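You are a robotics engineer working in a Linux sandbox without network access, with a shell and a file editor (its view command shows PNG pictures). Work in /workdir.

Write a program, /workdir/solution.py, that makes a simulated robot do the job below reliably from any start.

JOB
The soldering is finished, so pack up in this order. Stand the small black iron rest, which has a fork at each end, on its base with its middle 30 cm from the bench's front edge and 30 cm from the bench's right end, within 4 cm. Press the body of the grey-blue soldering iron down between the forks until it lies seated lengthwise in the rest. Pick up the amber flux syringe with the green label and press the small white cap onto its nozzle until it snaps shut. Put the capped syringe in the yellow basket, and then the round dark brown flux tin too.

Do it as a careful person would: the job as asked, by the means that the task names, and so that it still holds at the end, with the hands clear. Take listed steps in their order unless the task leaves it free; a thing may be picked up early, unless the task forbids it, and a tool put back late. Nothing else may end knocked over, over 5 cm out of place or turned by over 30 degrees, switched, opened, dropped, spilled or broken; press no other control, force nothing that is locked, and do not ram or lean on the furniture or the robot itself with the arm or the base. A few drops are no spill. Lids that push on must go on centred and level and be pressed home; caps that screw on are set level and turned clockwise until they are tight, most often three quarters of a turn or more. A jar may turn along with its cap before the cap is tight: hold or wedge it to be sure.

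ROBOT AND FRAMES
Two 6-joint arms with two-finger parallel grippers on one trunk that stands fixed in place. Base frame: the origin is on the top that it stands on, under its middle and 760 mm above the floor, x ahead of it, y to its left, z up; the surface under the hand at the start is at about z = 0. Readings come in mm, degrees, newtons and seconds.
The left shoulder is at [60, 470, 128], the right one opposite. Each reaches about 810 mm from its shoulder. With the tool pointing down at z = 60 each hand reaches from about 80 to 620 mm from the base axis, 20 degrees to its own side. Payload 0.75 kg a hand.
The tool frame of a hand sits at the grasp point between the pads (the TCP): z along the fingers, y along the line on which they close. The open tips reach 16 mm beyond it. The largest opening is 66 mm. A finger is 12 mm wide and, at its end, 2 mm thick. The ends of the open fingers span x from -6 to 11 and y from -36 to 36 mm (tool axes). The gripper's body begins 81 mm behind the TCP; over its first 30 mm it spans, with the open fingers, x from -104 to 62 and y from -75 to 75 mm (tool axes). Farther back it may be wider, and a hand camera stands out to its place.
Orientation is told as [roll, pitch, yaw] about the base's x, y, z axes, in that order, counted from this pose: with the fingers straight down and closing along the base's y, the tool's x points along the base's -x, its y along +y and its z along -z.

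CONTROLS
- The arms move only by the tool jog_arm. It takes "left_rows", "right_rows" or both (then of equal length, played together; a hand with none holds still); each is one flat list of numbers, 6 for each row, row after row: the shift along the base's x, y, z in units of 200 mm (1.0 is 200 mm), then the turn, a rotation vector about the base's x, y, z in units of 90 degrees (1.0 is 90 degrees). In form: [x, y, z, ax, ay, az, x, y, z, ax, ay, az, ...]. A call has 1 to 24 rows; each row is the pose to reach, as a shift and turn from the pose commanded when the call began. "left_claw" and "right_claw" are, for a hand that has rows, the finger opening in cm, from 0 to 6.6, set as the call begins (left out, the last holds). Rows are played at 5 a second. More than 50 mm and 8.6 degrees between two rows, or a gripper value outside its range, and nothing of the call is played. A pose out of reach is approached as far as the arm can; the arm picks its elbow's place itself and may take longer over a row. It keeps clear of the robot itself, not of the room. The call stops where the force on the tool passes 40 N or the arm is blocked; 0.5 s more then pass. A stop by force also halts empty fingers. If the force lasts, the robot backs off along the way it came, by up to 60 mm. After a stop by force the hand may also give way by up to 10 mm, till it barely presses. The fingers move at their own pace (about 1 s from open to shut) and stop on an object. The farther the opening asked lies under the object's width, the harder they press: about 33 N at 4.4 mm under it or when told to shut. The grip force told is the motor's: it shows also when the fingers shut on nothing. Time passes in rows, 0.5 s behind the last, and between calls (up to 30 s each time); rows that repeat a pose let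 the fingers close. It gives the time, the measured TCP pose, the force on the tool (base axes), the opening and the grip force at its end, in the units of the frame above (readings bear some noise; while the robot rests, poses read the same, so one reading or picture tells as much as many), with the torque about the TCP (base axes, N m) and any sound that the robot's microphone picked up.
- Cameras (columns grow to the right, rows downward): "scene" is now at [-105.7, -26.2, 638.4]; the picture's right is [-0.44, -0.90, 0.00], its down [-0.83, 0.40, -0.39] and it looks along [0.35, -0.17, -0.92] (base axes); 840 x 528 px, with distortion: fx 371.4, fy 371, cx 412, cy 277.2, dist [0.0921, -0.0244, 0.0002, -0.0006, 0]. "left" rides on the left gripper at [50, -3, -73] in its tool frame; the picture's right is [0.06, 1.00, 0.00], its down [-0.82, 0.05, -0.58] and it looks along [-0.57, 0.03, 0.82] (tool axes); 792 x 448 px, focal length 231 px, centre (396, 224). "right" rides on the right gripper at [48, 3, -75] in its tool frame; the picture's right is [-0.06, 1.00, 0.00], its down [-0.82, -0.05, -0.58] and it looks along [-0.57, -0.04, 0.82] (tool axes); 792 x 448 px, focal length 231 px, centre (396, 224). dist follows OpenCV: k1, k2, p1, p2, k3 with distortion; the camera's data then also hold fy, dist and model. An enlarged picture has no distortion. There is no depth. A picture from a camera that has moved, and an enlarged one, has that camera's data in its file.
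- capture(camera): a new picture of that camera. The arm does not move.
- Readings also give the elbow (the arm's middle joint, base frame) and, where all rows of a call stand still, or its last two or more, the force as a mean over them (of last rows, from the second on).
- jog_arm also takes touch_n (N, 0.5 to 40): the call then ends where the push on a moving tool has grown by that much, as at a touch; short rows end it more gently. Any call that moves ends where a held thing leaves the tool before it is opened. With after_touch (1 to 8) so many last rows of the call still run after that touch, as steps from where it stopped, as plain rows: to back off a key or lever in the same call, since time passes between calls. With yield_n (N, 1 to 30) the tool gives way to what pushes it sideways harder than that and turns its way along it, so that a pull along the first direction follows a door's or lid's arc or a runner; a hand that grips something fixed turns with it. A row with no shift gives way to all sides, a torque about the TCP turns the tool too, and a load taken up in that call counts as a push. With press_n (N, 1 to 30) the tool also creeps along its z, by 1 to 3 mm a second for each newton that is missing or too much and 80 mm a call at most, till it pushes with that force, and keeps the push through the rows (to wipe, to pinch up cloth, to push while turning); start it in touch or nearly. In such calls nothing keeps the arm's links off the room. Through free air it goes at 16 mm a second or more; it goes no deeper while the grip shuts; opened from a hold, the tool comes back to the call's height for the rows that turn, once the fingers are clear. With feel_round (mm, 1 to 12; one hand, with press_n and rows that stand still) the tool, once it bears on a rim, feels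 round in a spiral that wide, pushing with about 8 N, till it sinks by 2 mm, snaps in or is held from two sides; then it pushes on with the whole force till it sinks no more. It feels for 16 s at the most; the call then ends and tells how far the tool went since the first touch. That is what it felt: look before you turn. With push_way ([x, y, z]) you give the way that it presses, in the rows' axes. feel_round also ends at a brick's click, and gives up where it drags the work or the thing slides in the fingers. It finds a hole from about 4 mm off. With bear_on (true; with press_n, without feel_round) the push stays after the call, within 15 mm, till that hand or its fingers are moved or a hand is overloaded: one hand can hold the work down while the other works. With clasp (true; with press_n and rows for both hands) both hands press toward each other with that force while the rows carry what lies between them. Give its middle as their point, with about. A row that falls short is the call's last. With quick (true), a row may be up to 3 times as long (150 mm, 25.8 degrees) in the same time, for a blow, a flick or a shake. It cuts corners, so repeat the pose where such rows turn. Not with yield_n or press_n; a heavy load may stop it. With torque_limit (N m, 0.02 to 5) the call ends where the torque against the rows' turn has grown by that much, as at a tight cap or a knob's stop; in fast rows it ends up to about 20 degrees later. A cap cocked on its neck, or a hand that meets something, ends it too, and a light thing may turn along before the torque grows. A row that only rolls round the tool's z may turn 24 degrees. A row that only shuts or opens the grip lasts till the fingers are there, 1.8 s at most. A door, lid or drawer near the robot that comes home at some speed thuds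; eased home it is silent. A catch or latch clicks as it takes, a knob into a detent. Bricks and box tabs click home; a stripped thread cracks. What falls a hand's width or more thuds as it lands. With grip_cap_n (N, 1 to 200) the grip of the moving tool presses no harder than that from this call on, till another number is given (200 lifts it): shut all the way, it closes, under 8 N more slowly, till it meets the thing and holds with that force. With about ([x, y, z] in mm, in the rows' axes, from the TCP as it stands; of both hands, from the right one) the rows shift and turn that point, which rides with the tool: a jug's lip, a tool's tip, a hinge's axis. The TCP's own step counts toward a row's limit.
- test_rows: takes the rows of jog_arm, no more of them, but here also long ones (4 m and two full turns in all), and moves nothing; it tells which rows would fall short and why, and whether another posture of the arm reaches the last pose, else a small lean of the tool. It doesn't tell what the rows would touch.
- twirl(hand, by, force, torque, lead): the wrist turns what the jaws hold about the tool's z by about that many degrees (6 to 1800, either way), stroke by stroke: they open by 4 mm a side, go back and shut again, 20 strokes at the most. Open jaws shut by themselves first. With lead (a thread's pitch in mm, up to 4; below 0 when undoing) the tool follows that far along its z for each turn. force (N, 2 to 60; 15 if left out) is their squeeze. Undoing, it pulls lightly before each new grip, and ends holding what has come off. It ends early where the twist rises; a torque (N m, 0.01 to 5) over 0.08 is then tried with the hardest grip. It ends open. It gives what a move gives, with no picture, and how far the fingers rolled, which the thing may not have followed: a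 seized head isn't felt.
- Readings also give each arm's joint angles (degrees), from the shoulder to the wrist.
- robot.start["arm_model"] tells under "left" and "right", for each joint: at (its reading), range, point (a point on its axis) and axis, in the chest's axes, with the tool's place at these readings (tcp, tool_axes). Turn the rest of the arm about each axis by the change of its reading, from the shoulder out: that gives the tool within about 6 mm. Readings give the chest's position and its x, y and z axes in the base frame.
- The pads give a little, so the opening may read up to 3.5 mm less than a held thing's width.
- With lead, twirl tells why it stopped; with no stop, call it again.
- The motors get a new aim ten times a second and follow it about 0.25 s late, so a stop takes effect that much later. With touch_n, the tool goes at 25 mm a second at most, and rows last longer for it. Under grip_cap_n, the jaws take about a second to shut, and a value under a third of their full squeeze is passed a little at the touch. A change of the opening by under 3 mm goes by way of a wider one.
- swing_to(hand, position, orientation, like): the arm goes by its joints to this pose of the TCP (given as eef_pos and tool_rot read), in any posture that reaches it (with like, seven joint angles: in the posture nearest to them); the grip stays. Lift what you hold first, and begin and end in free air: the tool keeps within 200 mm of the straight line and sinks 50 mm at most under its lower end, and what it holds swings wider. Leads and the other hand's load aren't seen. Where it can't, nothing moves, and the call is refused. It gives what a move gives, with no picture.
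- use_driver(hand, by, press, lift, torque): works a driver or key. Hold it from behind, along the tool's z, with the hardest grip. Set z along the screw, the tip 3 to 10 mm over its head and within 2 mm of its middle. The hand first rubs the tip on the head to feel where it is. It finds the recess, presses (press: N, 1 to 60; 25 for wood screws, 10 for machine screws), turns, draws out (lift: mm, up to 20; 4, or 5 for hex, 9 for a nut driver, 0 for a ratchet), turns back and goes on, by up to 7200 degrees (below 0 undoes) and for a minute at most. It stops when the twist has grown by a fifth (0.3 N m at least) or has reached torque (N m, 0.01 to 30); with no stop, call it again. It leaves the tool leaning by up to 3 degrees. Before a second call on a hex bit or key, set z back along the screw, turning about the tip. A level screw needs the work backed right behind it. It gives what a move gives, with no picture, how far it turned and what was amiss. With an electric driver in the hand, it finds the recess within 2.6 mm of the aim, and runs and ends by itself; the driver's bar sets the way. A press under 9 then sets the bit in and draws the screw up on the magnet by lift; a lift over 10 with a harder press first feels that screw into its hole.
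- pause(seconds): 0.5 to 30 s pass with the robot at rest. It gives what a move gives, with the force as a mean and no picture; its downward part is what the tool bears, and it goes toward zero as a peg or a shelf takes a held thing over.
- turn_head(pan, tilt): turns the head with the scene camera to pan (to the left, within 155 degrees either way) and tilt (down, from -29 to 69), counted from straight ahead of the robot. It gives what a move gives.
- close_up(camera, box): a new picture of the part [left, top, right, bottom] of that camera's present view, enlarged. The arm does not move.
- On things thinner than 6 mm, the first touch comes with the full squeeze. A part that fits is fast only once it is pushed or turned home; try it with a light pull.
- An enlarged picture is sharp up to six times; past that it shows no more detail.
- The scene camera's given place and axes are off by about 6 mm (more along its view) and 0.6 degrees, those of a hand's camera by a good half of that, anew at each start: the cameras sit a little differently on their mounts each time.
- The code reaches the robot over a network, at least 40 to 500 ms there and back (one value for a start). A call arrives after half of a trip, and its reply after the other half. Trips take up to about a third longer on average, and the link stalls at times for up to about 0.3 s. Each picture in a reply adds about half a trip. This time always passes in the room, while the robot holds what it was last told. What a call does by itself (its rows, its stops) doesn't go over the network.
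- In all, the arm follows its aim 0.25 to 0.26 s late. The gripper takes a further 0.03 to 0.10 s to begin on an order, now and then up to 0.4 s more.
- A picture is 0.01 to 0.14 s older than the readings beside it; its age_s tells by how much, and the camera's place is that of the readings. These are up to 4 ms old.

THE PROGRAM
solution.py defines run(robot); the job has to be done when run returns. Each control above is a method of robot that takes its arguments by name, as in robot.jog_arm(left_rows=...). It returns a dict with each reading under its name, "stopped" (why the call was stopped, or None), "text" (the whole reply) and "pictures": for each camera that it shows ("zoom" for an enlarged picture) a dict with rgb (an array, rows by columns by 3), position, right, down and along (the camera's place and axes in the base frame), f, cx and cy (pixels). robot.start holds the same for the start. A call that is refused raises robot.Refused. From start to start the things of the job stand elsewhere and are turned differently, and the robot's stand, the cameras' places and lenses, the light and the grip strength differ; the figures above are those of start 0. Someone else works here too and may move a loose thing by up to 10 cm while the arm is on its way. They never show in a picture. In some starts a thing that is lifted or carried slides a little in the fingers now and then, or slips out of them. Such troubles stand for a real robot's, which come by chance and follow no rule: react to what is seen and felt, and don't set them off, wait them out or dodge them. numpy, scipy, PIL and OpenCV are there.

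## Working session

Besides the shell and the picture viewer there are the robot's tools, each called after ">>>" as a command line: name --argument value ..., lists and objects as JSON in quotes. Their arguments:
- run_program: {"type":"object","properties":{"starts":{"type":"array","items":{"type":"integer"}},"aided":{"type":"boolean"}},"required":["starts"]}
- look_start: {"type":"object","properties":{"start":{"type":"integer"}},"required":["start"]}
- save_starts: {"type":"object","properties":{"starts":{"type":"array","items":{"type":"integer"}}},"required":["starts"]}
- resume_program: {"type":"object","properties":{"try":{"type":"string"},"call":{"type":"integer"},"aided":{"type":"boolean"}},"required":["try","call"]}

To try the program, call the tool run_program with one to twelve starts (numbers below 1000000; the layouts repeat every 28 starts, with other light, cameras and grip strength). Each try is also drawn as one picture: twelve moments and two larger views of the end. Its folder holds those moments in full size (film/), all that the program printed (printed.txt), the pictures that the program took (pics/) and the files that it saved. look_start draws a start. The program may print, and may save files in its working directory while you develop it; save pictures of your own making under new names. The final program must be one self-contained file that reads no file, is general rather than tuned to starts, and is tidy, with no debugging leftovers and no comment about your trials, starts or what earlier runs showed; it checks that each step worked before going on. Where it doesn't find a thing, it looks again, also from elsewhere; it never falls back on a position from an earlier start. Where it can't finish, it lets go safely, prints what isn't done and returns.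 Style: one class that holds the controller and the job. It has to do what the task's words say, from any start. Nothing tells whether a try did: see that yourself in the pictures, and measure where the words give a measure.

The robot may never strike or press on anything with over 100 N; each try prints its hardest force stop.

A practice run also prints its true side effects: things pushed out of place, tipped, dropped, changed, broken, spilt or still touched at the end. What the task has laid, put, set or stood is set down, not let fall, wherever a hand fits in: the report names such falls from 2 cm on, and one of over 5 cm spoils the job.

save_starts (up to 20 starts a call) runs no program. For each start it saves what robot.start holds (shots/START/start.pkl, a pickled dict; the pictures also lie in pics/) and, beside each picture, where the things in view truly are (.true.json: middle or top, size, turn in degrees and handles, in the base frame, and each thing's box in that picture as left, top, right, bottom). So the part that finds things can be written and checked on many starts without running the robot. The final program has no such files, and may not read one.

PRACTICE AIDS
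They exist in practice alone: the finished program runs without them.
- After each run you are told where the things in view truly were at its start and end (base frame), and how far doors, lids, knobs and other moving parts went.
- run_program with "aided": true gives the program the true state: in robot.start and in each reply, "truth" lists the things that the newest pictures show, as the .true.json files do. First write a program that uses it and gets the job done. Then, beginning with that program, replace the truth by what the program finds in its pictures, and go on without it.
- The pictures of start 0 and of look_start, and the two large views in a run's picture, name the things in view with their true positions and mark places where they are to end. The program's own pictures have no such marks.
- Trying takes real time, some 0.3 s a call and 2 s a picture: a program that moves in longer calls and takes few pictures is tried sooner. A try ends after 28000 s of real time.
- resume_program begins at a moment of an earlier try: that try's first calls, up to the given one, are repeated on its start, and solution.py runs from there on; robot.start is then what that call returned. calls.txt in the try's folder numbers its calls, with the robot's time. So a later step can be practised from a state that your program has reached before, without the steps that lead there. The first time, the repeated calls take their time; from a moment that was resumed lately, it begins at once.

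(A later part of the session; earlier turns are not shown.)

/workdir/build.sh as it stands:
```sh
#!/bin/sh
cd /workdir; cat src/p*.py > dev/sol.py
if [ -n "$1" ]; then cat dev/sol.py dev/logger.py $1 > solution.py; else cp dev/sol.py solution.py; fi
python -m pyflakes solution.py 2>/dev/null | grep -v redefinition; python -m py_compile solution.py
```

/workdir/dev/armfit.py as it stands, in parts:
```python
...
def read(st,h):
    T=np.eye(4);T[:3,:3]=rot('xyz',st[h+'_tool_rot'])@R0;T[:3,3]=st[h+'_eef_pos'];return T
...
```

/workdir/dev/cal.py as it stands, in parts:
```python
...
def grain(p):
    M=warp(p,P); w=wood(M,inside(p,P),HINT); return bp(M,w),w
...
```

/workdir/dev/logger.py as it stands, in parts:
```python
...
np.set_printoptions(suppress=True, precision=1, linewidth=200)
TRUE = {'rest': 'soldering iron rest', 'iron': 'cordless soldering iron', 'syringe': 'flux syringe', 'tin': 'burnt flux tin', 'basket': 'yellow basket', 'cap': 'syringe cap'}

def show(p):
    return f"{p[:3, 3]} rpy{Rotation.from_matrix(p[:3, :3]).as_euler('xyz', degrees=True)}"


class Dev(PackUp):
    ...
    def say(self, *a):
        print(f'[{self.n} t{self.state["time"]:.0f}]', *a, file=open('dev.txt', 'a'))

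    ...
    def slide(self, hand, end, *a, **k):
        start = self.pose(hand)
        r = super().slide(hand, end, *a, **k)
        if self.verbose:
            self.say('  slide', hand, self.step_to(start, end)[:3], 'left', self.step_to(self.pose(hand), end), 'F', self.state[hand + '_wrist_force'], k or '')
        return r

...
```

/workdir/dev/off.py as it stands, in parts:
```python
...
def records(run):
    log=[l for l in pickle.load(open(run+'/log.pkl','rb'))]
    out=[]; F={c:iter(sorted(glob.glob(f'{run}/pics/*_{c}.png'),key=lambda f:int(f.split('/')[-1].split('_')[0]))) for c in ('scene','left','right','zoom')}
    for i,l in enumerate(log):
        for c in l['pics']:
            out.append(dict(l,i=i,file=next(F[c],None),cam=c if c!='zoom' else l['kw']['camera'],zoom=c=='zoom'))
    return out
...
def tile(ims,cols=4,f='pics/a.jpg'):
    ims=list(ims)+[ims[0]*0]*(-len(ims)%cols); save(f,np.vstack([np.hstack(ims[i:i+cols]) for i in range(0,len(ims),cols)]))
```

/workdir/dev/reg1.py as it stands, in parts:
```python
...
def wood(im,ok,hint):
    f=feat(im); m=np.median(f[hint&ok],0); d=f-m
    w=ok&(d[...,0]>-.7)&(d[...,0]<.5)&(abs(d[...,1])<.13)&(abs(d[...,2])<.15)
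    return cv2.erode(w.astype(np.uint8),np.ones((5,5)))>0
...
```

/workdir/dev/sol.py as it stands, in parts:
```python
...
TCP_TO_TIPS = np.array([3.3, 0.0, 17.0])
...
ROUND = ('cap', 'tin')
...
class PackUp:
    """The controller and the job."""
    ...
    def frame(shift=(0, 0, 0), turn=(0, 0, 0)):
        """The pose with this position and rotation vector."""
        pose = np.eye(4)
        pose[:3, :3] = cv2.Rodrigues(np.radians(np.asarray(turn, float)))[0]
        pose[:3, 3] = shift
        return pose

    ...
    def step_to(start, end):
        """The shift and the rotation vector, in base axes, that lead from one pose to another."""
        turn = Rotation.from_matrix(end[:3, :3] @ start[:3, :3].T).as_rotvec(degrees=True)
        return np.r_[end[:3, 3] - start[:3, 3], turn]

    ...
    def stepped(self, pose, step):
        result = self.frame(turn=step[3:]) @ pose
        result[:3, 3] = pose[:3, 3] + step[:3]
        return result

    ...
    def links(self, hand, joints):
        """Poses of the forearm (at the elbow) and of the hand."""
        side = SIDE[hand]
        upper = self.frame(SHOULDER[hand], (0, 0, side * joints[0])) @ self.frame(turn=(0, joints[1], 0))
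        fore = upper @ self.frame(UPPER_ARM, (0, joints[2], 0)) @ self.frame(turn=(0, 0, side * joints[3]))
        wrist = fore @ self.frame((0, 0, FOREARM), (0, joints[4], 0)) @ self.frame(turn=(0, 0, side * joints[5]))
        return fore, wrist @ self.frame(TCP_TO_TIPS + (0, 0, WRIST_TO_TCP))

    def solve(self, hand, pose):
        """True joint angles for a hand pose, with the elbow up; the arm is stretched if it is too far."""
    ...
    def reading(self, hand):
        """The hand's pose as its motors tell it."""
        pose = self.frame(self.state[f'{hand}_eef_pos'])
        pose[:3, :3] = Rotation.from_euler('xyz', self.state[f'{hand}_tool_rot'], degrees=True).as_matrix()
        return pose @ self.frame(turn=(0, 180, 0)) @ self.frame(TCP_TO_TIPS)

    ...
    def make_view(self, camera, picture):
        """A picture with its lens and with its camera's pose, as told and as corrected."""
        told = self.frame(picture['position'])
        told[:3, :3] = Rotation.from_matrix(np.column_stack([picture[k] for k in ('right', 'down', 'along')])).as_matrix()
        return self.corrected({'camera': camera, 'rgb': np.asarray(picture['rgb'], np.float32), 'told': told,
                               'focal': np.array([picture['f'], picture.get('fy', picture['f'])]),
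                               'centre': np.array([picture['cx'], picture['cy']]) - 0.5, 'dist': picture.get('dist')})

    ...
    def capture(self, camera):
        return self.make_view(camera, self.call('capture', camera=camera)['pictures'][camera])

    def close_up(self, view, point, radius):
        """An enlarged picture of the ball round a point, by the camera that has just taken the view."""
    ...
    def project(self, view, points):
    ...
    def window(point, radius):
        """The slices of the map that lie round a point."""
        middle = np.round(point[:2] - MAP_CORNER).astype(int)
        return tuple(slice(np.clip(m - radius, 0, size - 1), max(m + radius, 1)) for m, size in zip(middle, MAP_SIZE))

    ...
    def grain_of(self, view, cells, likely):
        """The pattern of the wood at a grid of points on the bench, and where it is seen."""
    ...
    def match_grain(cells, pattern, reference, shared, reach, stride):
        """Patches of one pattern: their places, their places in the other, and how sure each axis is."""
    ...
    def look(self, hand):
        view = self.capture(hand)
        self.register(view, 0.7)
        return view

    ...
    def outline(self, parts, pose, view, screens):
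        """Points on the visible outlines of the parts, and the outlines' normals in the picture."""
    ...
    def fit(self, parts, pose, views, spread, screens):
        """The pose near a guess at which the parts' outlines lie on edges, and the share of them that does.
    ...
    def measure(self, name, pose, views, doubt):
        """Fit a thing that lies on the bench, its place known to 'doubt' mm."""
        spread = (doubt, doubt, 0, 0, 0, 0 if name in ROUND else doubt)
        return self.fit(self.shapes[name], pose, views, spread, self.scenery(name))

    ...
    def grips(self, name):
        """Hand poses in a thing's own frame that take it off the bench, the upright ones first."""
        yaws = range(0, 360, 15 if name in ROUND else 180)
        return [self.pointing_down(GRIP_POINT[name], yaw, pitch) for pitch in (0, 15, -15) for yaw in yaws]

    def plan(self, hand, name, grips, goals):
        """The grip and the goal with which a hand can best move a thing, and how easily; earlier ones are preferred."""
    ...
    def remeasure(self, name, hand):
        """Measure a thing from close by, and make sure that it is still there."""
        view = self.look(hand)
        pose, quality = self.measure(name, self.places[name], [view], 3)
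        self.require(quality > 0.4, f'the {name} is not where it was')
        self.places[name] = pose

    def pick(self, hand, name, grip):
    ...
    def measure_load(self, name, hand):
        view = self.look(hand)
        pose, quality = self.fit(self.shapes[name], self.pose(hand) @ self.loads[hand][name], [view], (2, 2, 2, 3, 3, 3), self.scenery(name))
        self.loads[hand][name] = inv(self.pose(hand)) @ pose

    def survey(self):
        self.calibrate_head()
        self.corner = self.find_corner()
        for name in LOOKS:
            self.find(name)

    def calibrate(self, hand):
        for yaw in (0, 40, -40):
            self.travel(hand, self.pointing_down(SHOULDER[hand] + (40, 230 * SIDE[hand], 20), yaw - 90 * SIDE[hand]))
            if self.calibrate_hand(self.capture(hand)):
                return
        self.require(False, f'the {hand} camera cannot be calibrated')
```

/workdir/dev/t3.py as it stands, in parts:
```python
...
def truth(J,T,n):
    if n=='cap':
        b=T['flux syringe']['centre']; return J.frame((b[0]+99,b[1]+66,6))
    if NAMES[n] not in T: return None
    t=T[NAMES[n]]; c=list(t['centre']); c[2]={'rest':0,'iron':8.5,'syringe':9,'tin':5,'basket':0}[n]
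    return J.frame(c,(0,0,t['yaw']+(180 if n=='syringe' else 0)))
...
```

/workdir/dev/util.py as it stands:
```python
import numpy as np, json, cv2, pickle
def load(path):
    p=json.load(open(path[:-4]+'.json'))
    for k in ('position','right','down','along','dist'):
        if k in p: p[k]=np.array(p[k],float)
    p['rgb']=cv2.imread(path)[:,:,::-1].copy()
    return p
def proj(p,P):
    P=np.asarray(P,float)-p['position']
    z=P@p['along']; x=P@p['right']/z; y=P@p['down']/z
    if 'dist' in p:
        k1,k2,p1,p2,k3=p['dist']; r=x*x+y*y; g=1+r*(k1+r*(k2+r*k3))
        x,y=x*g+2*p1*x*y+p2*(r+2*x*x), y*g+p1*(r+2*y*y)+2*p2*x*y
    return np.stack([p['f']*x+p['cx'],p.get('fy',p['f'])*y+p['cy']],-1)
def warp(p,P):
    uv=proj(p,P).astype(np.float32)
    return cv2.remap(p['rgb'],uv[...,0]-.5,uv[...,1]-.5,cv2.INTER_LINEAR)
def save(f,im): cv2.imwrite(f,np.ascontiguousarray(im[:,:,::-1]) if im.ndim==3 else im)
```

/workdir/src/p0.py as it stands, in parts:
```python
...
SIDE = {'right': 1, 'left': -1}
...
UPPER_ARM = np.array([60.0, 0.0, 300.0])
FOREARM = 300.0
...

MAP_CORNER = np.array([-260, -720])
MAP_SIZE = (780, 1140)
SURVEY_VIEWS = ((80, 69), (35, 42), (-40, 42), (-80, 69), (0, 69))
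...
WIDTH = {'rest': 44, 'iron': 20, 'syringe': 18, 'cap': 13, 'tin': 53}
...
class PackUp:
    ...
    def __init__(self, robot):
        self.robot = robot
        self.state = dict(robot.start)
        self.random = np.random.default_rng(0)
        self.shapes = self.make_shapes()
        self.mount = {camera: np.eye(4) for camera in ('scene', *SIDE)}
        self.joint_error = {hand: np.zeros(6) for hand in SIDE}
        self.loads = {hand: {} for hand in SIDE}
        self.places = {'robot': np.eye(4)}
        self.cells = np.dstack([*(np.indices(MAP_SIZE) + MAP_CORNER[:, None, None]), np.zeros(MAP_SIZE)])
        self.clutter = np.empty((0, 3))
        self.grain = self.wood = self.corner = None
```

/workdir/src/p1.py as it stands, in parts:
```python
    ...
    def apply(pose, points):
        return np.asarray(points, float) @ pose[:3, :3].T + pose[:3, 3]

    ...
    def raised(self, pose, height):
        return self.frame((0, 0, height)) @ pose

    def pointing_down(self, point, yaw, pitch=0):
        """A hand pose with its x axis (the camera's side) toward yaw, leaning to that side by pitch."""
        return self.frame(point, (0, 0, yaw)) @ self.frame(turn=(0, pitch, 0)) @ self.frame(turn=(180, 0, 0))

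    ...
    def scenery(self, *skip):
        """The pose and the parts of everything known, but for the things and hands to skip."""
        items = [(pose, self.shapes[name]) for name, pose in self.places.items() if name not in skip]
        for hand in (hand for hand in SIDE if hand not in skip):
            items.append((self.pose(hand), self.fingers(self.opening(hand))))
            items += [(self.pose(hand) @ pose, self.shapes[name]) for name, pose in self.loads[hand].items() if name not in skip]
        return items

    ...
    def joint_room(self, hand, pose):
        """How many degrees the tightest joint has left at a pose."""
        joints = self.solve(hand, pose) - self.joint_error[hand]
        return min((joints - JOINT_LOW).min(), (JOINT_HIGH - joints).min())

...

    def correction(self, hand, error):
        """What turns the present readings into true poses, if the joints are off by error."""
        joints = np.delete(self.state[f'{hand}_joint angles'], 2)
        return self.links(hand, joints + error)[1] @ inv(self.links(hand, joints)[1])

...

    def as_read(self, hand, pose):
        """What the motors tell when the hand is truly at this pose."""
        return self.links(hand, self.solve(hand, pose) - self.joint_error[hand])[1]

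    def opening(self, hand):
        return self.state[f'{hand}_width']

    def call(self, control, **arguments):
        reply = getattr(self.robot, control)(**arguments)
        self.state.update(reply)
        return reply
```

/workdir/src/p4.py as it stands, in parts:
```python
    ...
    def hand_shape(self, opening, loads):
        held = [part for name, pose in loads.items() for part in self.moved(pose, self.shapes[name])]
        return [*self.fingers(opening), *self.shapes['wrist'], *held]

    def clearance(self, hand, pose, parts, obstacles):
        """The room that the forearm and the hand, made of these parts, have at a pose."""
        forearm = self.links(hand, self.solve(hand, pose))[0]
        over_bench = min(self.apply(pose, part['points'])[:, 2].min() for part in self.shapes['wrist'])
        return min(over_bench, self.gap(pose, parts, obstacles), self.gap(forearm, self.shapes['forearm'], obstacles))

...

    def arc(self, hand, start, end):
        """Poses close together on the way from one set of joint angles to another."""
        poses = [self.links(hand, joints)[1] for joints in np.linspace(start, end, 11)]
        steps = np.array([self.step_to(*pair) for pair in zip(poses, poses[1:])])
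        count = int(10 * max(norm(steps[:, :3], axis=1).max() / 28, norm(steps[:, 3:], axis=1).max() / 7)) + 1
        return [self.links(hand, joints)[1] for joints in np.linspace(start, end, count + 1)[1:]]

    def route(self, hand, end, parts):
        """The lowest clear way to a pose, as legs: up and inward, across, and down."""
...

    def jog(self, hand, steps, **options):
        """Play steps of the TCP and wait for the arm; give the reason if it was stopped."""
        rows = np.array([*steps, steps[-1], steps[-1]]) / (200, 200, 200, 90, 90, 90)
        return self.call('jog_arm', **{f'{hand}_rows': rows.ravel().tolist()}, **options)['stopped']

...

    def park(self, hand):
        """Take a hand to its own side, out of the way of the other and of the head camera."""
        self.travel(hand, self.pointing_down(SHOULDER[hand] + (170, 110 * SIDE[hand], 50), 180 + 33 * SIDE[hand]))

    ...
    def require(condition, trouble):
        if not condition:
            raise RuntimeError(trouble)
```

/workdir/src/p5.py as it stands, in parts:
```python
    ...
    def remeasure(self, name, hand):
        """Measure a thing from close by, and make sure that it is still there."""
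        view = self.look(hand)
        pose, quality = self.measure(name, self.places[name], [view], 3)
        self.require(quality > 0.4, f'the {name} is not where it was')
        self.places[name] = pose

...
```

```bash
cd /workdir; cat > dev/t7.py <<'E'
from off import *
for s in (0,5,8):
    D=pickle.load(open(f'runs/010_start{s}/fric.pkl','rb'))
    for i in range(0,len(D),13):
        B=D[i:i+13]; e=np.cumsum([b[2]-b[5] for b in B],0)
        # e[0]: after -5 fast ; e[1] +6 ; e[5] + slow ; e[6] -6 ; e[10] - slow
        print(s,B[0][0][0],B[0][1],'slow band',(e[5]-e[10])/2,'fast',(e[1]-e[6])/2,'mid',(e[11]-e[12])/2)
        if s==0 and B[0][1] in (300,560) and B[0][0]=='right':
            for k in (2,3,4,5,7,8,9,10): print('        ',B[k][2],B[k][5])
E
python dev/t7.py
```

```text
0 r 170 slow band [0.14 0.68 0.5  0.03 0.28 0.19] fast [0.48 0.67 0.45 0.13 0.24 0.52] mid [0.15 0.63 0.41 0.12 0.13 0.15]
0 r 300 slow band [ 0.13  0.94  0.47  0.24  0.19 -0.07] fast [0.1  0.94 0.46 0.26 0.33 0.17] mid [ 0.08  0.83  0.45  0.19  0.14 -0.2 ]
         0.15 [0.06 0.36 0.28 0.43 0.31 0.12]
         0.15 [0.18 0.02 0.12 0.   0.1  0.38]
         0.3 [0.3  0.47 0.36 0.33 0.38 0.11]
         0.6 [0.74 0.36 0.46 0.36 0.56 1.04]
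         -0.15 [-0.12 -0.02  0.02 -0.1   0.02 -0.08]
         -0.15 [-0.21 -0.27 -0.16 -0.26 -0.25 -0.49]
         -0.3 [-0.21 -0.41 -0.43 -0.19 -0.34 -0.01]
         -0.6 [-0.52 -0.49 -0.6  -0.76 -0.75 -0.65]
0 r 430 slow band [0.13 1.05 0.36 0.3  0.14 0.2 ] fast [ 0.07  1.05  0.49  0.22  0.36 -0.02] mid [0.11 1.04 0.36 0.33 0.23 0.05]
0 r 560 slow band [ 0.14  1.46  0.63  0.11  0.34 -0.12] fast [ 0.13  0.97 -0.28  0.16 -0.09  0.39] mid [0.08 1.29 0.22 0.21 0.14 0.12]
         0.15 [ 0.13 -0.03 -0.16  0.21  0.07  0.2 ]
         0.15 [ 0.18  0.14 -0.37  0.   -0.21  0.18]
         0.3 [0.34 0.01 0.18 0.32 0.46 0.45]
         0.6 [0.45 0.98 1.42 0.87 1.11 0.86]
         -0.15 [-0.22 -0.13 -0.09  0.02 -0.08 -0.31]
         -0.15 [-0.1  -0.05  0.04 -0.38 -0.25 -0.17]
         -0.3 [-0.39  0.09  0.29  0.02  0.17 -0.4 ]
         -0.6 [-0.57 -0.23  0.26 -0.76  0.06 -0.85]
0 r 660 slow band [ 0.02  1.5   0.63  0.36  0.38 -0.08] fast [0.11 1.39 0.44 0.07 0.26 0.19] mid [0.2  1.43 0.63 0.15 0.47 0.12]
0 l 300 slow band [ 0.17  0.69  0.38  0.28  0.11 -0.18] fast [ 0.14  0.69  0.45  0.17  0.27 -0.01] mid [0.36 0.85 0.58 0.01 0.38 0.43]
0 l 560 slow band [0.02 1.43 0.52 0.5  0.43 0.1 ] fast [0.07 1.03 0.33 0.32 0.16 0.03] mid [ 0.07  0.81 -0.3   0.3  -0.28  0.06]
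0 l 660 slow band [ 0.11  1.38  0.68  0.31  0.33 -0.06] fast [ 0.11  1.47  0.86  0.26  0.48 -0.03] mid [0.16 1.27 0.47 0.2  0.43 0.08]
5 r 170 slow band [ 0.09  0.42  0.35  0.23  0.27 -0.15] fast [0.21 0.36 0.23 0.15 0.18 0.09] mid [0.19 0.61 0.45 0.12 0.3  0.14]
5 r 300 slow band [ 0.08  0.53  0.15  0.36  0.04 -0.06] fast [ 0.14  0.73  0.45  0.22  0.37 -0.09] mid [-0.01  0.71  0.46  0.2   0.32 -0.16]
5 r 430 slow band [ 0.06  0.87  0.36  0.28  0.2  -0.16] fast [ 0.15  1.01  0.45  0.17  0.29 -0.03] mid [0.22 0.8  0.27 0.19 0.25 0.08]
5 r 560 slow band [0.23 1.32 0.59 0.15 0.44 0.25] fast [ 0.15  1.51  1.06  0.14  0.57 -0.09] mid [0.24 1.25 0.54 0.3  0.38 0.16]
5 r 660 slow band [ 0.05  1.58  0.95  0.37  0.56 -0.1 ] fast [-0.01  1.46  0.7   0.38  0.44 -0.06] mid [ 0.21  0.75 -0.28  0.1  -0.05  0.23]
5 l 300 slow band [0.15 0.89 0.46 0.12 0.36 0.24] fast [0.19 1.01 0.48 0.24 0.34 0.35] mid [0.19 0.76 0.2  0.05 0.22 0.19]
5 l 560 slow band [ 0.01  1.48  1.29  0.31  0.76 -0.05] fast [ 0.2   0.69 -0.37  0.23 -0.08  0.1 ] mid [ 0.19  1.65  0.6  -0.02  0.46  0.38]
5 l 660 slow band [-0.04  1.1  -0.38  0.55 -0.43 -0.3 ] fast [ 0.06  1.12 -0.17  0.26 -0.06  0.22] mid [ 0.02  1.16 -0.11  0.28  0.06  0.1 ]
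8 r 170 slow band [-0.08  0.45  0.44  0.21  0.37 -0.08] fast [-0.05  0.63  0.5   0.21  0.29 -0.12] mid [0.04 0.8  0.51 0.33 0.27 0.09]
8 r 300 slow band [-0.06  0.88  0.52  0.38  0.37 -0.34] fast [-0.02  0.82  0.47  0.33  0.2  -0.16] mid [0.17 0.84 0.43 0.13 0.2  0.02]
8 r 430 slow band [0.15 1.15 0.59 0.26 0.33 0.08] fast [0.13 1.12 0.63 0.23 0.42 0.04] mid [0.11 1.23 0.62 0.02 0.45 0.25]
8 r 560 slow band [0.03 1.05 0.2  0.24 0.19 0.01] fast [ 0.03  1.09  0.09  0.18  0.16 -0.1 ] mid [ 0.02  1.37  0.55  0.27  0.3  -0.06]
8 r 660 slow band [0.04 1.39 0.66 0.36 0.46 0.01] fast [ 0.    1.17  0.24  0.2   0.16 -0.11] mid [ 0.06  1.39  0.41  0.33  0.19 -0.09]
8 l 300 slow band [0.19 0.83 0.5  0.18 0.27 0.26] fast [0.39 0.71 0.3  0.14 0.16 0.24] mid [0.16 0.71 0.43 0.18 0.13 0.16]
8 l 560 slow band [ 0.21  1.12  1.6   0.1   1.04 -0.02] fast [ 0.06  0.28 -1.43  0.3  -0.8   0.12] mid [ 0.14  1.07 -0.05  0.15 -0.28 -0.03]
8 l 660 slow band [0.14 1.45 1.23 0.3  0.74 0.02] fast [ 0.04  1.3   0.32  0.44  0.37 -0.19] mid [ 0.05  1.27  0.23  0.3   0.   -0.07]
```

```bash
cd /workdir; cat > dev/t8.py <<'E'
from off import *
def data(run,hand):
    log=pickle.load(open(run+'/log.pkl','rb'))
    J=PackUp(types.SimpleNamespace(start=log[0]['state'])); T=J.frame(-TCP_TO_TIPS); c0=J.reading(hand)@T; rows=[];Q=[];tau=[]
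    for l in log:
        J.state.update(l['state'])
        if l['name']=='jog_arm' and hand+'_rows' in l['kw']:
            rows.append(np.array(l['kw'][hand+'_rows']).reshape(-1,6)[-1]*(200,200,200,90,90,90))
            q=J.solve(hand,J.reading(hand)); Q.append(q); P=J.links(hand,q)[1]@T
            Jm=np.array([J.step_to(P,J.links(hand,q+d)[1]@T) for d in np.eye(6)*.01])/np.radians(.01)*(1e-3,1e-3,1e-3,*[np.pi/180]*3)
            tau.append(-Jm@np.r_[J.state.get(hand+'_mean force'),J.state[hand+'_torque']])
    Q=np.array(Q);tau=np.array(tau)
    def E(x):
        c=J.stepped(c0,x[:6]); o=[]
        for r in rows: c=J.stepped(c,r); o.append(J.solve(hand,c@inv(T)))
        return np.array(o)-Q
    ok=Q[:,2]>45
    r=least_squares(lambda x:(E(x)-tau*x[6:12]-x[12:])[ok].ravel(),np.zeros(18),loss='soft_l1',f_scale=.2)
    print(run,hand,'init',r.x[:6],'deg/Nm',r.x[6:12],'bias',r.x[12:],'rms',r.fun.reshape(-1,6).std(0),'tau sd',tau.std(0))
data('runs/008_start0','right')
for s in (0,5,8): data(f'runs/009_start{s}','right')
E
python dev/t8.py
```

```text
runs/008_start0 right init [-0.05  0.38  4.3   0.26 -0.62 10.66] deg/Nm [ 0.36  0.28  0.15 -0.1   0.   -0.05] bias [ -0.07  -0.66  -0.4    0.04   0.06 -10.66] rms [0.11 0.52 0.23 0.16 0.37 0.23] tau sd [0.26 3.64 3.14 0.12 1.3  0.04]
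runs/009_start0 right init [ 0.51  2.5   9.43  0.12 -1.26  6.44] deg/Nm [ 0.43 -1.04  0.11  0.32 -0.13  4.65] bias [ 0.11 -1.25 -1.3  -0.12  0.51 -6.36] rms [0.13 0.59 0.15 0.11 0.18 0.21] tau sd [0.33 0.59 4.19 0.27 2.28 0.06]
runs/009_start5 right init [-2.34 -0.56  9.36  0.39 -0.44 14.75] deg/Nm [ 0.41 -0.82  0.07  0.52 -0.08  3.26] bias [  0.16  -1.09  -1.29   0.27   1.45 -14.77] rms [0.15 0.5  0.15 0.13 0.18 0.17] tau sd [0.32 0.67 3.92 0.29 1.97 0.05]
runs/009_start8 right init [-1.48  3.58 12.63  0.33 -1.49 14.04] deg/Nm [ 0.09 -1.14  0.12  0.62 -0.1   2.65] bias [ -0.01  -1.36  -1.95   0.36   1.16 -14.15] rms [0.13 0.57 0.19 0.11 0.2  0.22] tau sd [0.26 0.61 4.16 0.2  2.23 0.04]
```

```bash
cd /workdir; python - <<'E'
p=open('src/p4.py').read()
a=p.index('    def jog('); b=p.index('    def park(')
p=p[:a]+'''    def drive(self, hand, aims, **options):
        """Command sets of joint angles that lie close together, and wait for the arm."""
        last = self.joints(hand) + self.lead[hand]
        for first in range(0, len(aims), 21):
            start, *ends = (self.links(hand, joints)[1] @ self.frame(-TCP_TO_TIPS) for joints in (last, *aims[first:first + 21]))
            rows = np.array([self.step_to(start, end) for end in (*ends, ends[-1], ends[-1])]) / (200, 200, 200, 90, 90, 90)
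            self.lead[hand] = np.zeros(6)
            stopped = self.call('jog_arm', **{f'{hand}_rows': rows.ravel().tolist()}, **options)['stopped']
            self.require(not stopped, f'the {hand} arm was stopped: {stopped}')
            last = aims[first:first + 21][-1]
        self.lead[hand] = last - self.joints(hand)

    @staticmethod
    def friction(joints):
        """By how many degrees each joint's command has to lead before the joint moves."""
        shoulder, forearm = np.radians(np.cumsum(joints[1:3]))
        reach = UPPER_ARM @ (np.cos(shoulder), 0, np.sin(shoulder)) + FOREARM * np.sin(forearm)
        return np.array([0.1, 0.25 + 0.0018 * reach, 0.42, 0.22, 0.26, 0.05])

    def follow(self, hand, poses):
        """Move through poses that lie close together, leading each joint by its friction."""
        joints, aims = self.joints(hand), []
        lead = self.lead[hand] = np.clip(self.lead[hand], -self.friction(joints), self.friction(joints))
        offset = joints - self.solve(hand, self.pose(hand))
        for pose in poses:
            before, joints = joints, self.solve(hand, pose) + offset
            lead = np.clip(lead + 12 * (joints - before), -self.friction(joints), self.friction(joints))
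            aims += [joints + lead] if aims else [before + lead, joints + lead]
        self.drive(hand, aims)

    def slide(self, hand, end, stride=10):
        """Move straight to a pose."""
        start = self.pose(hand)
        step = self.step_to(start, end)
        count = int(max(norm(step[:3]) / stride, norm(step[3:]) / 4)) + 2
        self.follow(hand, [self.stepped(start, step * np.sin(angle)) for angle in np.linspace(0, np.pi / 2, count + 1)[1:]])

    def settle(self, hand, pose, tolerance=1.0):
        """Move straight to a pose, and make up for what the soft joints leave undone."""
        for _ in range(4):
            error = self.step_to(self.pose(hand), pose)
            if norm(error[:3]) < tolerance and norm(error[3:]) < 2 * tolerance:
                return
            self.slide(hand, pose)
            self.require(norm(self.step_to(self.pose(hand), pose)[:3]) < 9, f'the {hand} hand is held up')

    def press(self, hand, force):
        """Press straight down on what the hand or its load touches, with about this many newtons, and ease off."""
        joints = self.joints(hand)
        heights = np.array([self.links(hand, joints + turn)[1][2, 3] for turn in np.eye(7, 6) * 0.1])
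        levers = (heights[-1] - heights[:-1]) / np.radians(0.1) / 1000
        start = joints + self.lead[hand]
        self.drive(hand, np.linspace(start, start + force * levers / STIFFNESS, 6)[1:])
        joints = self.joints(hand)
        self.drive(hand, np.linspace(joints + self.lead[hand], joints, 4)[1:])

    def travel(self, hand, pose):
        for leg in self.route(hand, pose, self.hand_shape(self.opening(hand), self.loads[hand])):
            self.follow(hand, leg)

    def set_claw(self, hand, opening):
        self.drive(hand, [self.joints(hand) + self.lead[hand]], **{f'{hand}_claw': min(opening, 66) / 10})

'''+p[b:]
p=p.replace("max() / 28, norm(steps[:, 3:], axis=1).max() / 7)","max() / 25, norm(steps[:, 3:], axis=1).max() / 6)")
open('src/p4.py','w').write(p)
p=open('src/p1.py').read()
a=p.index('    def as_read('); b=p.index('    def opening(')
p=p[:a]+p[b:]
p=p.replace('''    def correction(self''','''    def joints(self, hand):
        return self.solve(hand, self.reading(hand))

    def correction(self''')
open('src/p1.py','w').write(p)
p=open('src/p0.py').read()
p=p.replace("\nMAP_CORNER","STIFFNESS = np.array([1.0, 3.8, 5.5, 1.4, 1.2, 0.2])  # N m for each degree that a command leads its joint\n\nMAP_CORNER")
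p=p.replace("        self.loads =","        self.lead = {hand: np.zeros(6) for hand in SIDE}\n        self.loads =")
open('src/p0.py','w').write(p)
E
cat > dev/e1.py <<'E'


def put(J, hand, name, goal, force, lift=16):
    aim = lambda: goal @ inv(J.loads[hand][name])
    J.travel(hand, J.raised(aim(), 30))
    J.settle(hand, J.raised(aim(), lift + 4), 2)
    J.measure_load(name, hand)
    if name == 'iron':
        J.remeasure('rest', 'right')
        goal = J.places['rest'] @ J.frame((-19, 0, 26.5))
    J.settle(hand, J.raised(aim(), lift - 3))
    J.slide(hand, J.raised(aim(), -1), 4)
    J.press(hand, force)
    J.say('pressed', J.step_to(aim(), J.pose(hand)), J.log[-2]['state'][hand + '_wrist_force'], J.state[hand + '_wrist_force'])
    return goal


def let_go(J, hand, name, goal):
    J.places[name] = goal; J.loads[hand].clear()
    J.set_claw(hand, WIDTH[name] + 16)
    J.slide(hand, J.raised(J.pose(hand), 45))


def main(J):
    J.survey()
    J.calibrate('left')
    J.park('left')
    J.calibrate('right')
    goal = J.corner @ J.frame((300, 300, 0))
    for name in ('rest', 'iron'):
        ease, grip, goal = J.plan('right', name, J.grips(name), [goal])
        J.pick('right', name, grip)
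        goal = put(J, 'right', name, goal, 2 if name == 'rest' else 14)
        let_go(J, 'right', name, goal)
        J.remeasure(name, 'right')
        goal = J.places['rest'] @ J.frame((-19, 0, 26.5))
    J.park('right')
    grip = J.pointing_down((2, 0, -4.5), 0, 28)
    J.say('ease', J.plan('left', 'syringe', [grip], [J.places['syringe']])[0])
    J.pick('left', 'syringe', grip)
    J.say('load', show(J.loads['left']['syringe']))
    obstacles = J.obstacles('left'); parts = J.hand_shape(18, J.loads['left']); opts = []
    for x, y, yaw in product(range(-100, 300, 30), range(-200, 100, 30), range(0, 360, 15)):
        goal = J.frame((x, y, 43), (0, 0, yaw)) @ J.frame(turn=(0, -90, 0)); aim = goal @ inv(J.loads['left']['syringe'])
        if J.apply(inv(J.corner), (x, y, 0))[0] > 50:
            e = J.ease('left', (aim, J.raised(aim, 30)), parts, obstacles)
            if e > 0: opts.append((round(e, 1), J.joint_room('left', aim), x, y, yaw, goal))
    opts.sort(key=lambda o: o[:2], reverse=True); J.say(len(opts), [o[:5] for o in opts[:10]])
    put(J, 'left', 'syringe', opts[0][-1], 2, 10)
    ease, grip, _ = J.plan('right', 'cap', J.grips('cap'), [J.places['cap']])
    obstacles = J.obstacles('right', 'cap')
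    grip = max(J.grips('cap')[:24], key=lambda g: (round(J.ease('right', [J.places['cap'] @ g], J.hand_shape(33, {}), obstacles), 1), -abs(J.solve('right', J.places['cap'] @ g)[5])))
    J.pick('right', 'cap', grip)
    J.say('load', show(J.loads['right']['cap']))
    off = J.loads['right']['cap'][:3, 3]
    def aim(yaw, h):
        top = J.apply(J.pose('left') @ J.loads['left']['syringe'], (46 + h, 0, 0))
        return J.pointing_down(top, yaw) @ J.frame(-off)
    obstacles = J.obstacles('right', 'syringe')
    rooms = [(round(min(J.clearance('right', aim(y, 0), J.hand_shape(33, {}), obstacles), J.joint_room('right', aim(y, 0)))), -abs(J.solve('right', aim(y, 0))[5]).round(), y) for y in range(0, 360, 15)]
    J.say(rooms); yaw = max(rooms)[2]
    J.travel('right', aim(yaw, 35))
    for h in (22, 10):
        J.settle('right', aim(yaw, h), 1.5)
        view = J.look('right'); S = J.pose('left') @ J.loads['left']['syringe']
        detail = J.close_up(view, J.apply(S, (40, 0, 0)), 35)
        S, q = J.fit(J.shapes['syringe'], S, [detail], (0.3, 2, 2, 0, 2, 2), J.scenery('syringe'))
        J.loads['left']['syringe'] = inv(J.pose('left')) @ S
        C, q = J.fit(J.shapes['cap'], J.pose('right') @ J.loads['right']['cap'], [detail], (1, 1, .5, 1, 1, 0), J.scenery('cap'))
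        J.loads['right']['cap'] = inv(J.pose('right')) @ C; off = J.loads['right']['cap'][:3, 3]
        J.close_up(J.capture('left'), J.apply(S, (45, 0, 0)), 25)
    J.settle('right', aim(yaw, 6), .7)
    J.slide('right', aim(yaw, -1), 3)
    for force in (5, 10, 15, 22, 30):
        J.press('right', force)
        J.say('pressed', force, J.step_to(aim(yaw, 0), J.pose('right')), J.log[-2]['state']['right_wrist_force'], J.state['right_wrist_force'])
        J.close_up(J.capture('left'), J.apply(S, (45, 0, 0)), 25)
        J.say(J.truth.get('syringe cap'), J.truth.get('flux syringe'))
    let_go(J, 'right', 'cap', C)
    J.close_up(J.capture('left'), J.apply(S, (45, 0, 0)), 25)
E
./build.sh dev/e1.py
```

```text
(no output)
```

>>> run_program --starts '[0]' --aided true

```text
start 0: the program ran to its end; ended at 52 s after 34 calls; force stops 0; side effects: none; picture: runs/011_start0/film.png
truly, at the start (base frame, mm): soldering iron rest middle [365.0, -118.0, 14.0], turned 167.0 degrees; cordless soldering iron middle [32.0, -224.0, 9.0], turned 97.0 degrees; iron rest top [359.0, -117.0, 18.0], turned 167.0 degrees; flux syringe middle [121.0, -166.0, 9.0], turned -81.0 degrees; yellow basket middle [275.0, 120.0, 47.0], turned -90.0 degrees; burnt flux tin middle [115.0, 11.0, 5.0], turned -12.0 degrees; yellow tester screwdriver middle [408.0, 471.0, 9.0], turned 40.0 degrees; green precision screwdriver middle [475.0, 421.0, 10.0], turned -6.0 degrees; power bank button middle [364.0, -395.0, 19.0], slid to -0.0 (shut 0.0, open 2.0); charging board middle [280.0, -370.0, 3.0], turned -90.0 degrees; yellow precision screwdriver middle [471.0, 465.0, 10.0], turned -156.0 degrees; black SIM tray middle [461.0, 480.0, 3.0], turned 118.0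 degrees; thin grey flex strip middle [470.0, 400.0, 3.0], turned -16.0 degrees; blue rear housing middle [426.0, 590.0, 10.0], turned 48.0 degrees; silver SIM tray middle [512.0, 437.0, 3.0], turned -134.0 degrees; volume key middle [517.0, 508.0, 3.0], turned 86.0 degrees
truly, at the end (base frame, mm): soldering iron rest middle [365.0, -118.0, 14.0], turned 167.0 degrees; cordless soldering iron middle [32.0, -224.0, 9.0], turned 97.0 degrees; iron rest top [359.0, -117.0, 18.0], turned 167.0 degrees; flux syringe middle [121.0, -166.0, 9.0], turned -81.0 degrees; yellow basket middle [275.0, 120.0, 47.0], turned -90.0 degrees; burnt flux tin middle [115.0, 11.0, 5.0], turned -12.0 degrees; hot plate dial middle [435.0, -78.0, 28.0], turned to -50.0 degrees (shut -50.0, open 50.0); syringe cap middle [220.0, -100.0, 6.0], turned -90.0 degrees; screen hot plate middle [500.0, -20.0, 36.0], turned -90.0 degrees; battery charger middle [475.0, -250.0, 14.0], turned -90.0 degrees; charger power button middle [427.0, -282.0, 25.0], slid to -0.0 (shut 0.0, open 2.0); charger lid middle [486.0, -249.0, 33.0], turned to -0.0 degrees (shut 0.0, open 105.0); hot plate power button middle [443.0, 48.0, 31.0], slid to -0.0 (shut 0.0, open 2.0); red opened phone middle [260.0, 300.0, 4.0], turned 0.0 degrees; long tweezers middle [294.0, 196.0, 98.0], turned -92.0 degrees; black wallet middle [246.0, 67.0, 104.0], turned -84.0 degrees
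truly, parts that move: power bank button slides from 0 (shut) to 2 (open) mm: -0 at the start, -0 to -0 on the way, -0 at the end; charger power button slides from 0 (shut) to 2 (open) mm: -0 at the start, -0 to -0 on the way, -0 at the end; soldering iron power button slides from 0 (shut) to 2 (open) mm: -0 at the start, -0 to -0 on the way, -0 at the end; hot plate dial turns from -50 (shut) to 50 (open) degrees: -50 at the start, -50 to -50 on the way, -50 at the end; charger lid turns from 0 (shut) to 105 (open) degrees: -0 at the start, -0 to -0 on the way, -0 at the end; hot plate power button slides from 0 (shut) to 2 (open) mm: -0 at the start, -0 to -0 on the way, -0 at the end
RuntimeError: the rest is not where it was
```

```bash
cd /workdir; tail -n +13 runs/011_start0/dev.txt | cut -c1-200 | head -30
```

```text
[23 t30] travel left [100.  240.  148.2] rpy[180.   0.  90.] q [ 80. -22. 124.  -0.  78. -10.] left [ 1.2 -0.2 -2.   0.3 -0.4 -0.3]
[24 t30]   fit ? ['left'] [ 94.  247.1 147.1] rpy[-179.6    0.3   90.3] q0.69 moved [-4.8  6.8 -3.1  0.   0.   0. ]
[24 t30]   fit ? ['left'] [ 94.2 247.  147.6] rpy[-179.5    0.5   90. ] q0.81 moved [ 0.2 -0.   0.5 -0.2  0.1 -0.3]
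[24 t30]   register left True [ 7.  -4.1 -0.3  0.2 -3.4 -2.2]
[25 t34] travel left [230.  360.  178.2] rpy[180.   0. 147.] q [ 33. -29. 124.  -0.  85.  -0.] left [ 3.4  0.1 -1.7  0.   0.   0.3]
[26 t38] travel right [ 100.  -240.   148.2] rpy[180.   0. -90.] q [ 80. -22. 124.   0.  78. -10.] left [ 1.3  1.   0.7  0.4 -0.7  0.4]
[27 t38]   fit ? ['right'] [ 101.8 -242.   151.3] rpy[179.3  -0.4 -90.4] q0.93 moved [ 3.1 -1.   3.8  0.   0.   0. ]
[27 t38]   fit ? ['right'] [ 101.7 -242.   151. ] rpy[179.3  -0.4 -90.4] q0.93 moved [-0.1  0.  -0.3  0.  -0.   0. ]
[27 t38]   register right True [-4.7 -2.3  3.7  1.2  2.5 -0.6]
[28 t41] claw right 64 -> 65.9 0.0 at [  93.8 -243.6  150.9]
[29 t46] travel right [ 368.6 -120.3   45.8] rpy[180.    0.  167.4] q [48. 27. 84.  0. 69. 61.] left [ 2.1  3.1  8.7  1.5  0.2 -0.4]
[30 t48]   slide right [2.1 3.1 8.7] left [ 0.1 -1.1  3.6  0.2 -0.2  0.3] F [-2.2, -1.6, -8.1] 
[31 t49]   slide right [ 0.1 -1.1  3.6] left [-0.5 -0.3  1.3  0.  -0.1 -0.3] F [11.4, 14.1, -4.1] 
[32 t49]   register right True [ -2.2   1.6 -10.3  -1.3   0.2   0.2]
[32 t49]   fit rest ['right'] [ 366.4 -120.9    0. ] rpy[  0.    0.  167.3] q0.43 moved [-0.2 -1.   0.   0.   0.  -0.2] true [365.0, -118.0, 14.0] 167.0 0
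[33 t52]   slide right [  1.5  -3.  -15.4] left [-0.1 -0.2 -0.7 -0.3  0.   0.1] F [3.3, 5.7, 4.7] 
[34 t52]   register right False [0. 0. 0. 0. 0. 0.]
[34 t52]   fit rest ['right'] [ 366.1 -120.7    0. ] rpy[  0.    0.  167.1] q0.40 moved [-0.3  0.2  0.   0.   0.  -0.2] true [365.0, -118.0, 14.0] 167.0 0
[34 t52] Traceback (most recent call last):
  File "solution.py", line 863, in run
    main(J)
    ~~~~^^^
  File "solution.py", line 899, in main
    J.pick('right', name, grip)
    ~~~~~~^^^^^^^^^^^^^^^^^^^^^
  File "solution.py", line 763, in pick
    self.remeasure(name, hand)
    ~~~~~~~~~~~~~~^^^^^^^^^^^^
  File "solution.py", line 755, in remeasure
    self.require(quality > 0.4, f'the {name} is not where it was')
```

```bash
cd /workdir; cat >> dev/off.py <<'E'
def at(run,n):
    """controller as it was right after call n of a Dev run (mind as of the next call), and that call's view"""
    run=run if run.startswith('/') else glob.glob(f'/workdir/runs/{run}')[0]
    log=pickle.load(open(run+'/log.pkl','rb')); J=PackUp(types.SimpleNamespace(start=log[n]['state']))
    J.__dict__.update(pickle.load(open(run+'/maps.pkl','rb'))); J.__dict__.update(log[min(n+1,len(log)-1)]['mind']); J.before=log[n]['mind']; J.log=log
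    r=[r for r in records(run) if r['i']==n]
    return J,(J.make_view(r[0]['cam'],load(r[0]['file'])) if r else None)
def show(p): return f"{p[:3, 3].round(1)} rpy{Rotation.from_matrix(p[:3, :3]).as_euler('xyz', degrees=True).round(1)}"
E
cat > dev/t9.py <<'E'
from off import *
ims=[]
for run,n in (('011_start0',32),('011_start0',34),('008_start0',28),('008_start0',31)):
    J,v=at(run,n); P,q=J.fit(J.shapes['rest'],J.places['rest'],[v],(3,3,4,1,1,2),J.scenery('rest')); print(show(P),q,J.joint_error['right'])
    w=J.window(v['pose'][:3,3],330); pat,wood=J.grain_of(v,J.cells[w],J.wood[w]); h,t,ww=J.match_grain(J.cells[w],pat,J.grain[w],wood&J.wood[w],4,13); print(len(h),h.min(0) if len(h) else 0,h.max(0) if len(h) else 0)
    im=v['rgb'].astype(np.uint8).copy()
    for p in J.project(v,h): cv2.circle(im,tuple(p.astype(int)),3,(255,0,0),-1)
    for p in J.project(v,J.outline(J.shapes['rest'],P,v,J.scenery('rest'))[0]): cv2.circle(im,tuple(p.round().astype(int)),0,(0,255,0),-1)
    ims.append(im)
tile(ims,2)
E
python dev/t9.py
```

```text
[ 366.2 -121.4   -3.8] rpy[  0.7  -0.1 167.4] 0.7266979217529297 [-0.75  0.2  -0.03  1.91  0.34 -0.61]
30 [ 290. -307.    0.] [ 316. -151.    0.]
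[ 366.1 -121.6   -3.8] rpy[  0.8  -0.  167.5] 0.7146545648574829 [-0.75  0.2  -0.03  1.91  0.34 -0.61]
21 [ 291. -273.    0.] [ 317. -156.    0.]
[ 366.2 -120.3   -0.9] rpy[  0.3   0.5 167.4] 0.7540557384490967 [-0.52 -0.47  0.46  1.56 -0.35 -0.25]
30 [ 288. -306.    0.] [ 314. -150.    0.]
[ 365.9 -120.3   -0.8] rpy[  0.5   0.6 167.5] 0.7268336415290833 [-0.52 -0.47  0.46  1.56 -0.35 -0.25]
21 [ 290. -272.    0.] [ 316. -155.    0.]
```

View /workdir/pics/a.jpg

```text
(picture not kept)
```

```bash
cd /workdir; python - <<'E'
p=open('src/p5.py').read()
p=p.replace("""        pose, quality = self.measure(name, self.places[name], [view], 3)
""","""        spread = (3, 3, 4 if name == 'rest' else 1, 0.3, 0.3, 0 if name in ROUND else 2)
        pose, quality = self.fit(self.shapes[name], self.places[name], [view], spread, self.scenery(name))
""")
open('src/p5.py','w').write(p)
p=open('src/p4.py').read()
p=p.replace("""        count = int(10 * max(norm(steps[:, :3], axis=1).max() / 25, norm(steps[:, 3:], axis=1).max() / 6)) + 1
        return [self.links(hand, joints)[1] for joints in np.linspace(start, end, count + 1)[1:]]
""","""        count = 10 * max(norm(steps[:, :3], axis=1).max() / 28, norm(steps[:, 3:], axis=1).max() / 6.5)
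        return [self.links(hand, start + share * (end - start))[1] for share in self.eased(count)]
""")
p=p.replace("""        count = int(max(norm(step[:3]) / stride, norm(step[3:]) / 4)) + 2
        self.follow(hand, [self.stepped(start, step * np.sin(angle)) for angle in np.linspace(0, np.pi / 2, count + 1)[1:]])
""","""        count = max(norm(step[:3]) / stride, norm(step[3:]) / 4)
        self.follow(hand, [self.stepped(start, share * step) for share in self.eased(count)])
""")
p=p.replace('''    def arc(self''','''    @staticmethod
    def eased(count):
        """Shares of a way that takes 'count' steps at full pace, with a gentle start and end."""
        paces = np.convolve(np.ones(int(count) + 1), (1, 1, 1, 0.3))
        return np.cumsum(paces) / paces.sum()

    def arc(self''')
open('src/p4.py','w').write(p)
E
./build.sh dev/e1.py
```

```text
(no output)
```

>>> run_program --starts '[0]' --aided true

```text
start 0: the program ran to its end; ended at 158 s after 79 calls; force stops 0; side effects: none; picture: runs/012_start0/film.png
truly, at the start (base frame, mm): soldering iron rest middle [365.0, -118.0, 14.0], turned 167.0 degrees; cordless soldering iron middle [32.0, -224.0, 9.0], turned 97.0 degrees; iron rest top [359.0, -117.0, 18.0], turned 167.0 degrees; flux syringe middle [121.0, -166.0, 9.0], turned -81.0 degrees; yellow basket middle [275.0, 120.0, 47.0], turned -90.0 degrees; burnt flux tin middle [115.0, 11.0, 5.0], turned -12.0 degrees; yellow tester screwdriver middle [408.0, 471.0, 9.0], turned 40.0 degrees; green precision screwdriver middle [475.0, 421.0, 10.0], turned -6.0 degrees; power bank button middle [364.0, -395.0, 19.0], slid to -0.0 (shut 0.0, open 2.0); charging board middle [280.0, -370.0, 3.0], turned -90.0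 degrees; yellow precision screwdriver middle [471.0, 465.0, 10.0], turned -156.0 degrees; black SIM tray middle [461.0, 480.0, 3.0], turned 118.0 degrees; thin grey flex strip middle [470.0, 400.0, 3.0], turned -16.0 degrees; blue rear housing middle [426.0, 590.0, 10.0], turned 48.0 degrees; silver SIM tray middle [512.0, 437.0, 3.0], turned -134.0 degrees; volume key middle [517.0, 508.0, 3.0], turned 86.0 degrees
truly, at the end (base frame, mm): soldering iron rest middle [235.0, -219.0, 14.0], turned 0.0 degrees; cordless soldering iron middle [247.0, -219.0, 27.0], turned 0.0 degrees; iron rest top [241.0, -219.0, 18.0], turned 0.0 degrees; flux syringe middle [121.0, -166.0, 9.0], turned -81.0 degrees; yellow basket middle [275.0, 120.0, 47.0], turned -90.0 degrees; burnt flux tin middle [115.0, 11.0, 5.0], turned -12.0 degrees; soldering iron power button middle [179.0, -219.0, 36.0], slid to -0.0 (shut 0.0, open 2.0); syringe cap middle [220.0, -100.0, 6.0], turned -90.0 degrees; charging board middle [280.0, -370.0, 3.0], turned -90.0 degrees; power bank button middle [364.0, -395.0, 19.0], slid to -0.0 (shut 0.0, open 2.0); black wallet middle [246.0, 67.0, 104.0], turned -84.0 degrees; charger power button middle [427.0, -282.0, 25.0], slid to -0.0 (shut 0.0, open 2.0); wireless power bank middle [445.0, -370.0, 9.0], turned -90.0 degrees; swab carton middle [282.0, 110.0, 49.0], turned -93.0 degrees; dark rubber block middle [276.0, 116.0, 101.0], turned -87.0 degrees; charger lid middle [486.0, -249.0, 33.0], turned to -0.0 degrees (shut 0.0, open 105.0)
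truly, parts that move: power bank button slides from 0 (shut) to 2 (open) mm: -0 at the start, -0 to -0 on the way, -0 at the end; charger power button slides from 0 (shut) to 2 (open) mm: -0 at the start, -0 to -0 on the way, -0 at the end; soldering iron power button slides from 0 (shut) to 2 (open) mm: -0 at the start, -0 to -0 on the way, -0 at the end; hot plate dial turns from -50 (shut) to 50 (open) degrees: -50 at the start, -50 to -50 on the way, -50 at the end; charger lid turns from 0 (shut) to 105 (open) degrees: -0 at the start, -0 to -0 on the way, -0 at the end; hot plate power button slides from 0 (shut) to 2 (open) mm: -0 at the start, -0 to -0 on the way, -0 at the end
RuntimeError: the left hand is held up
```

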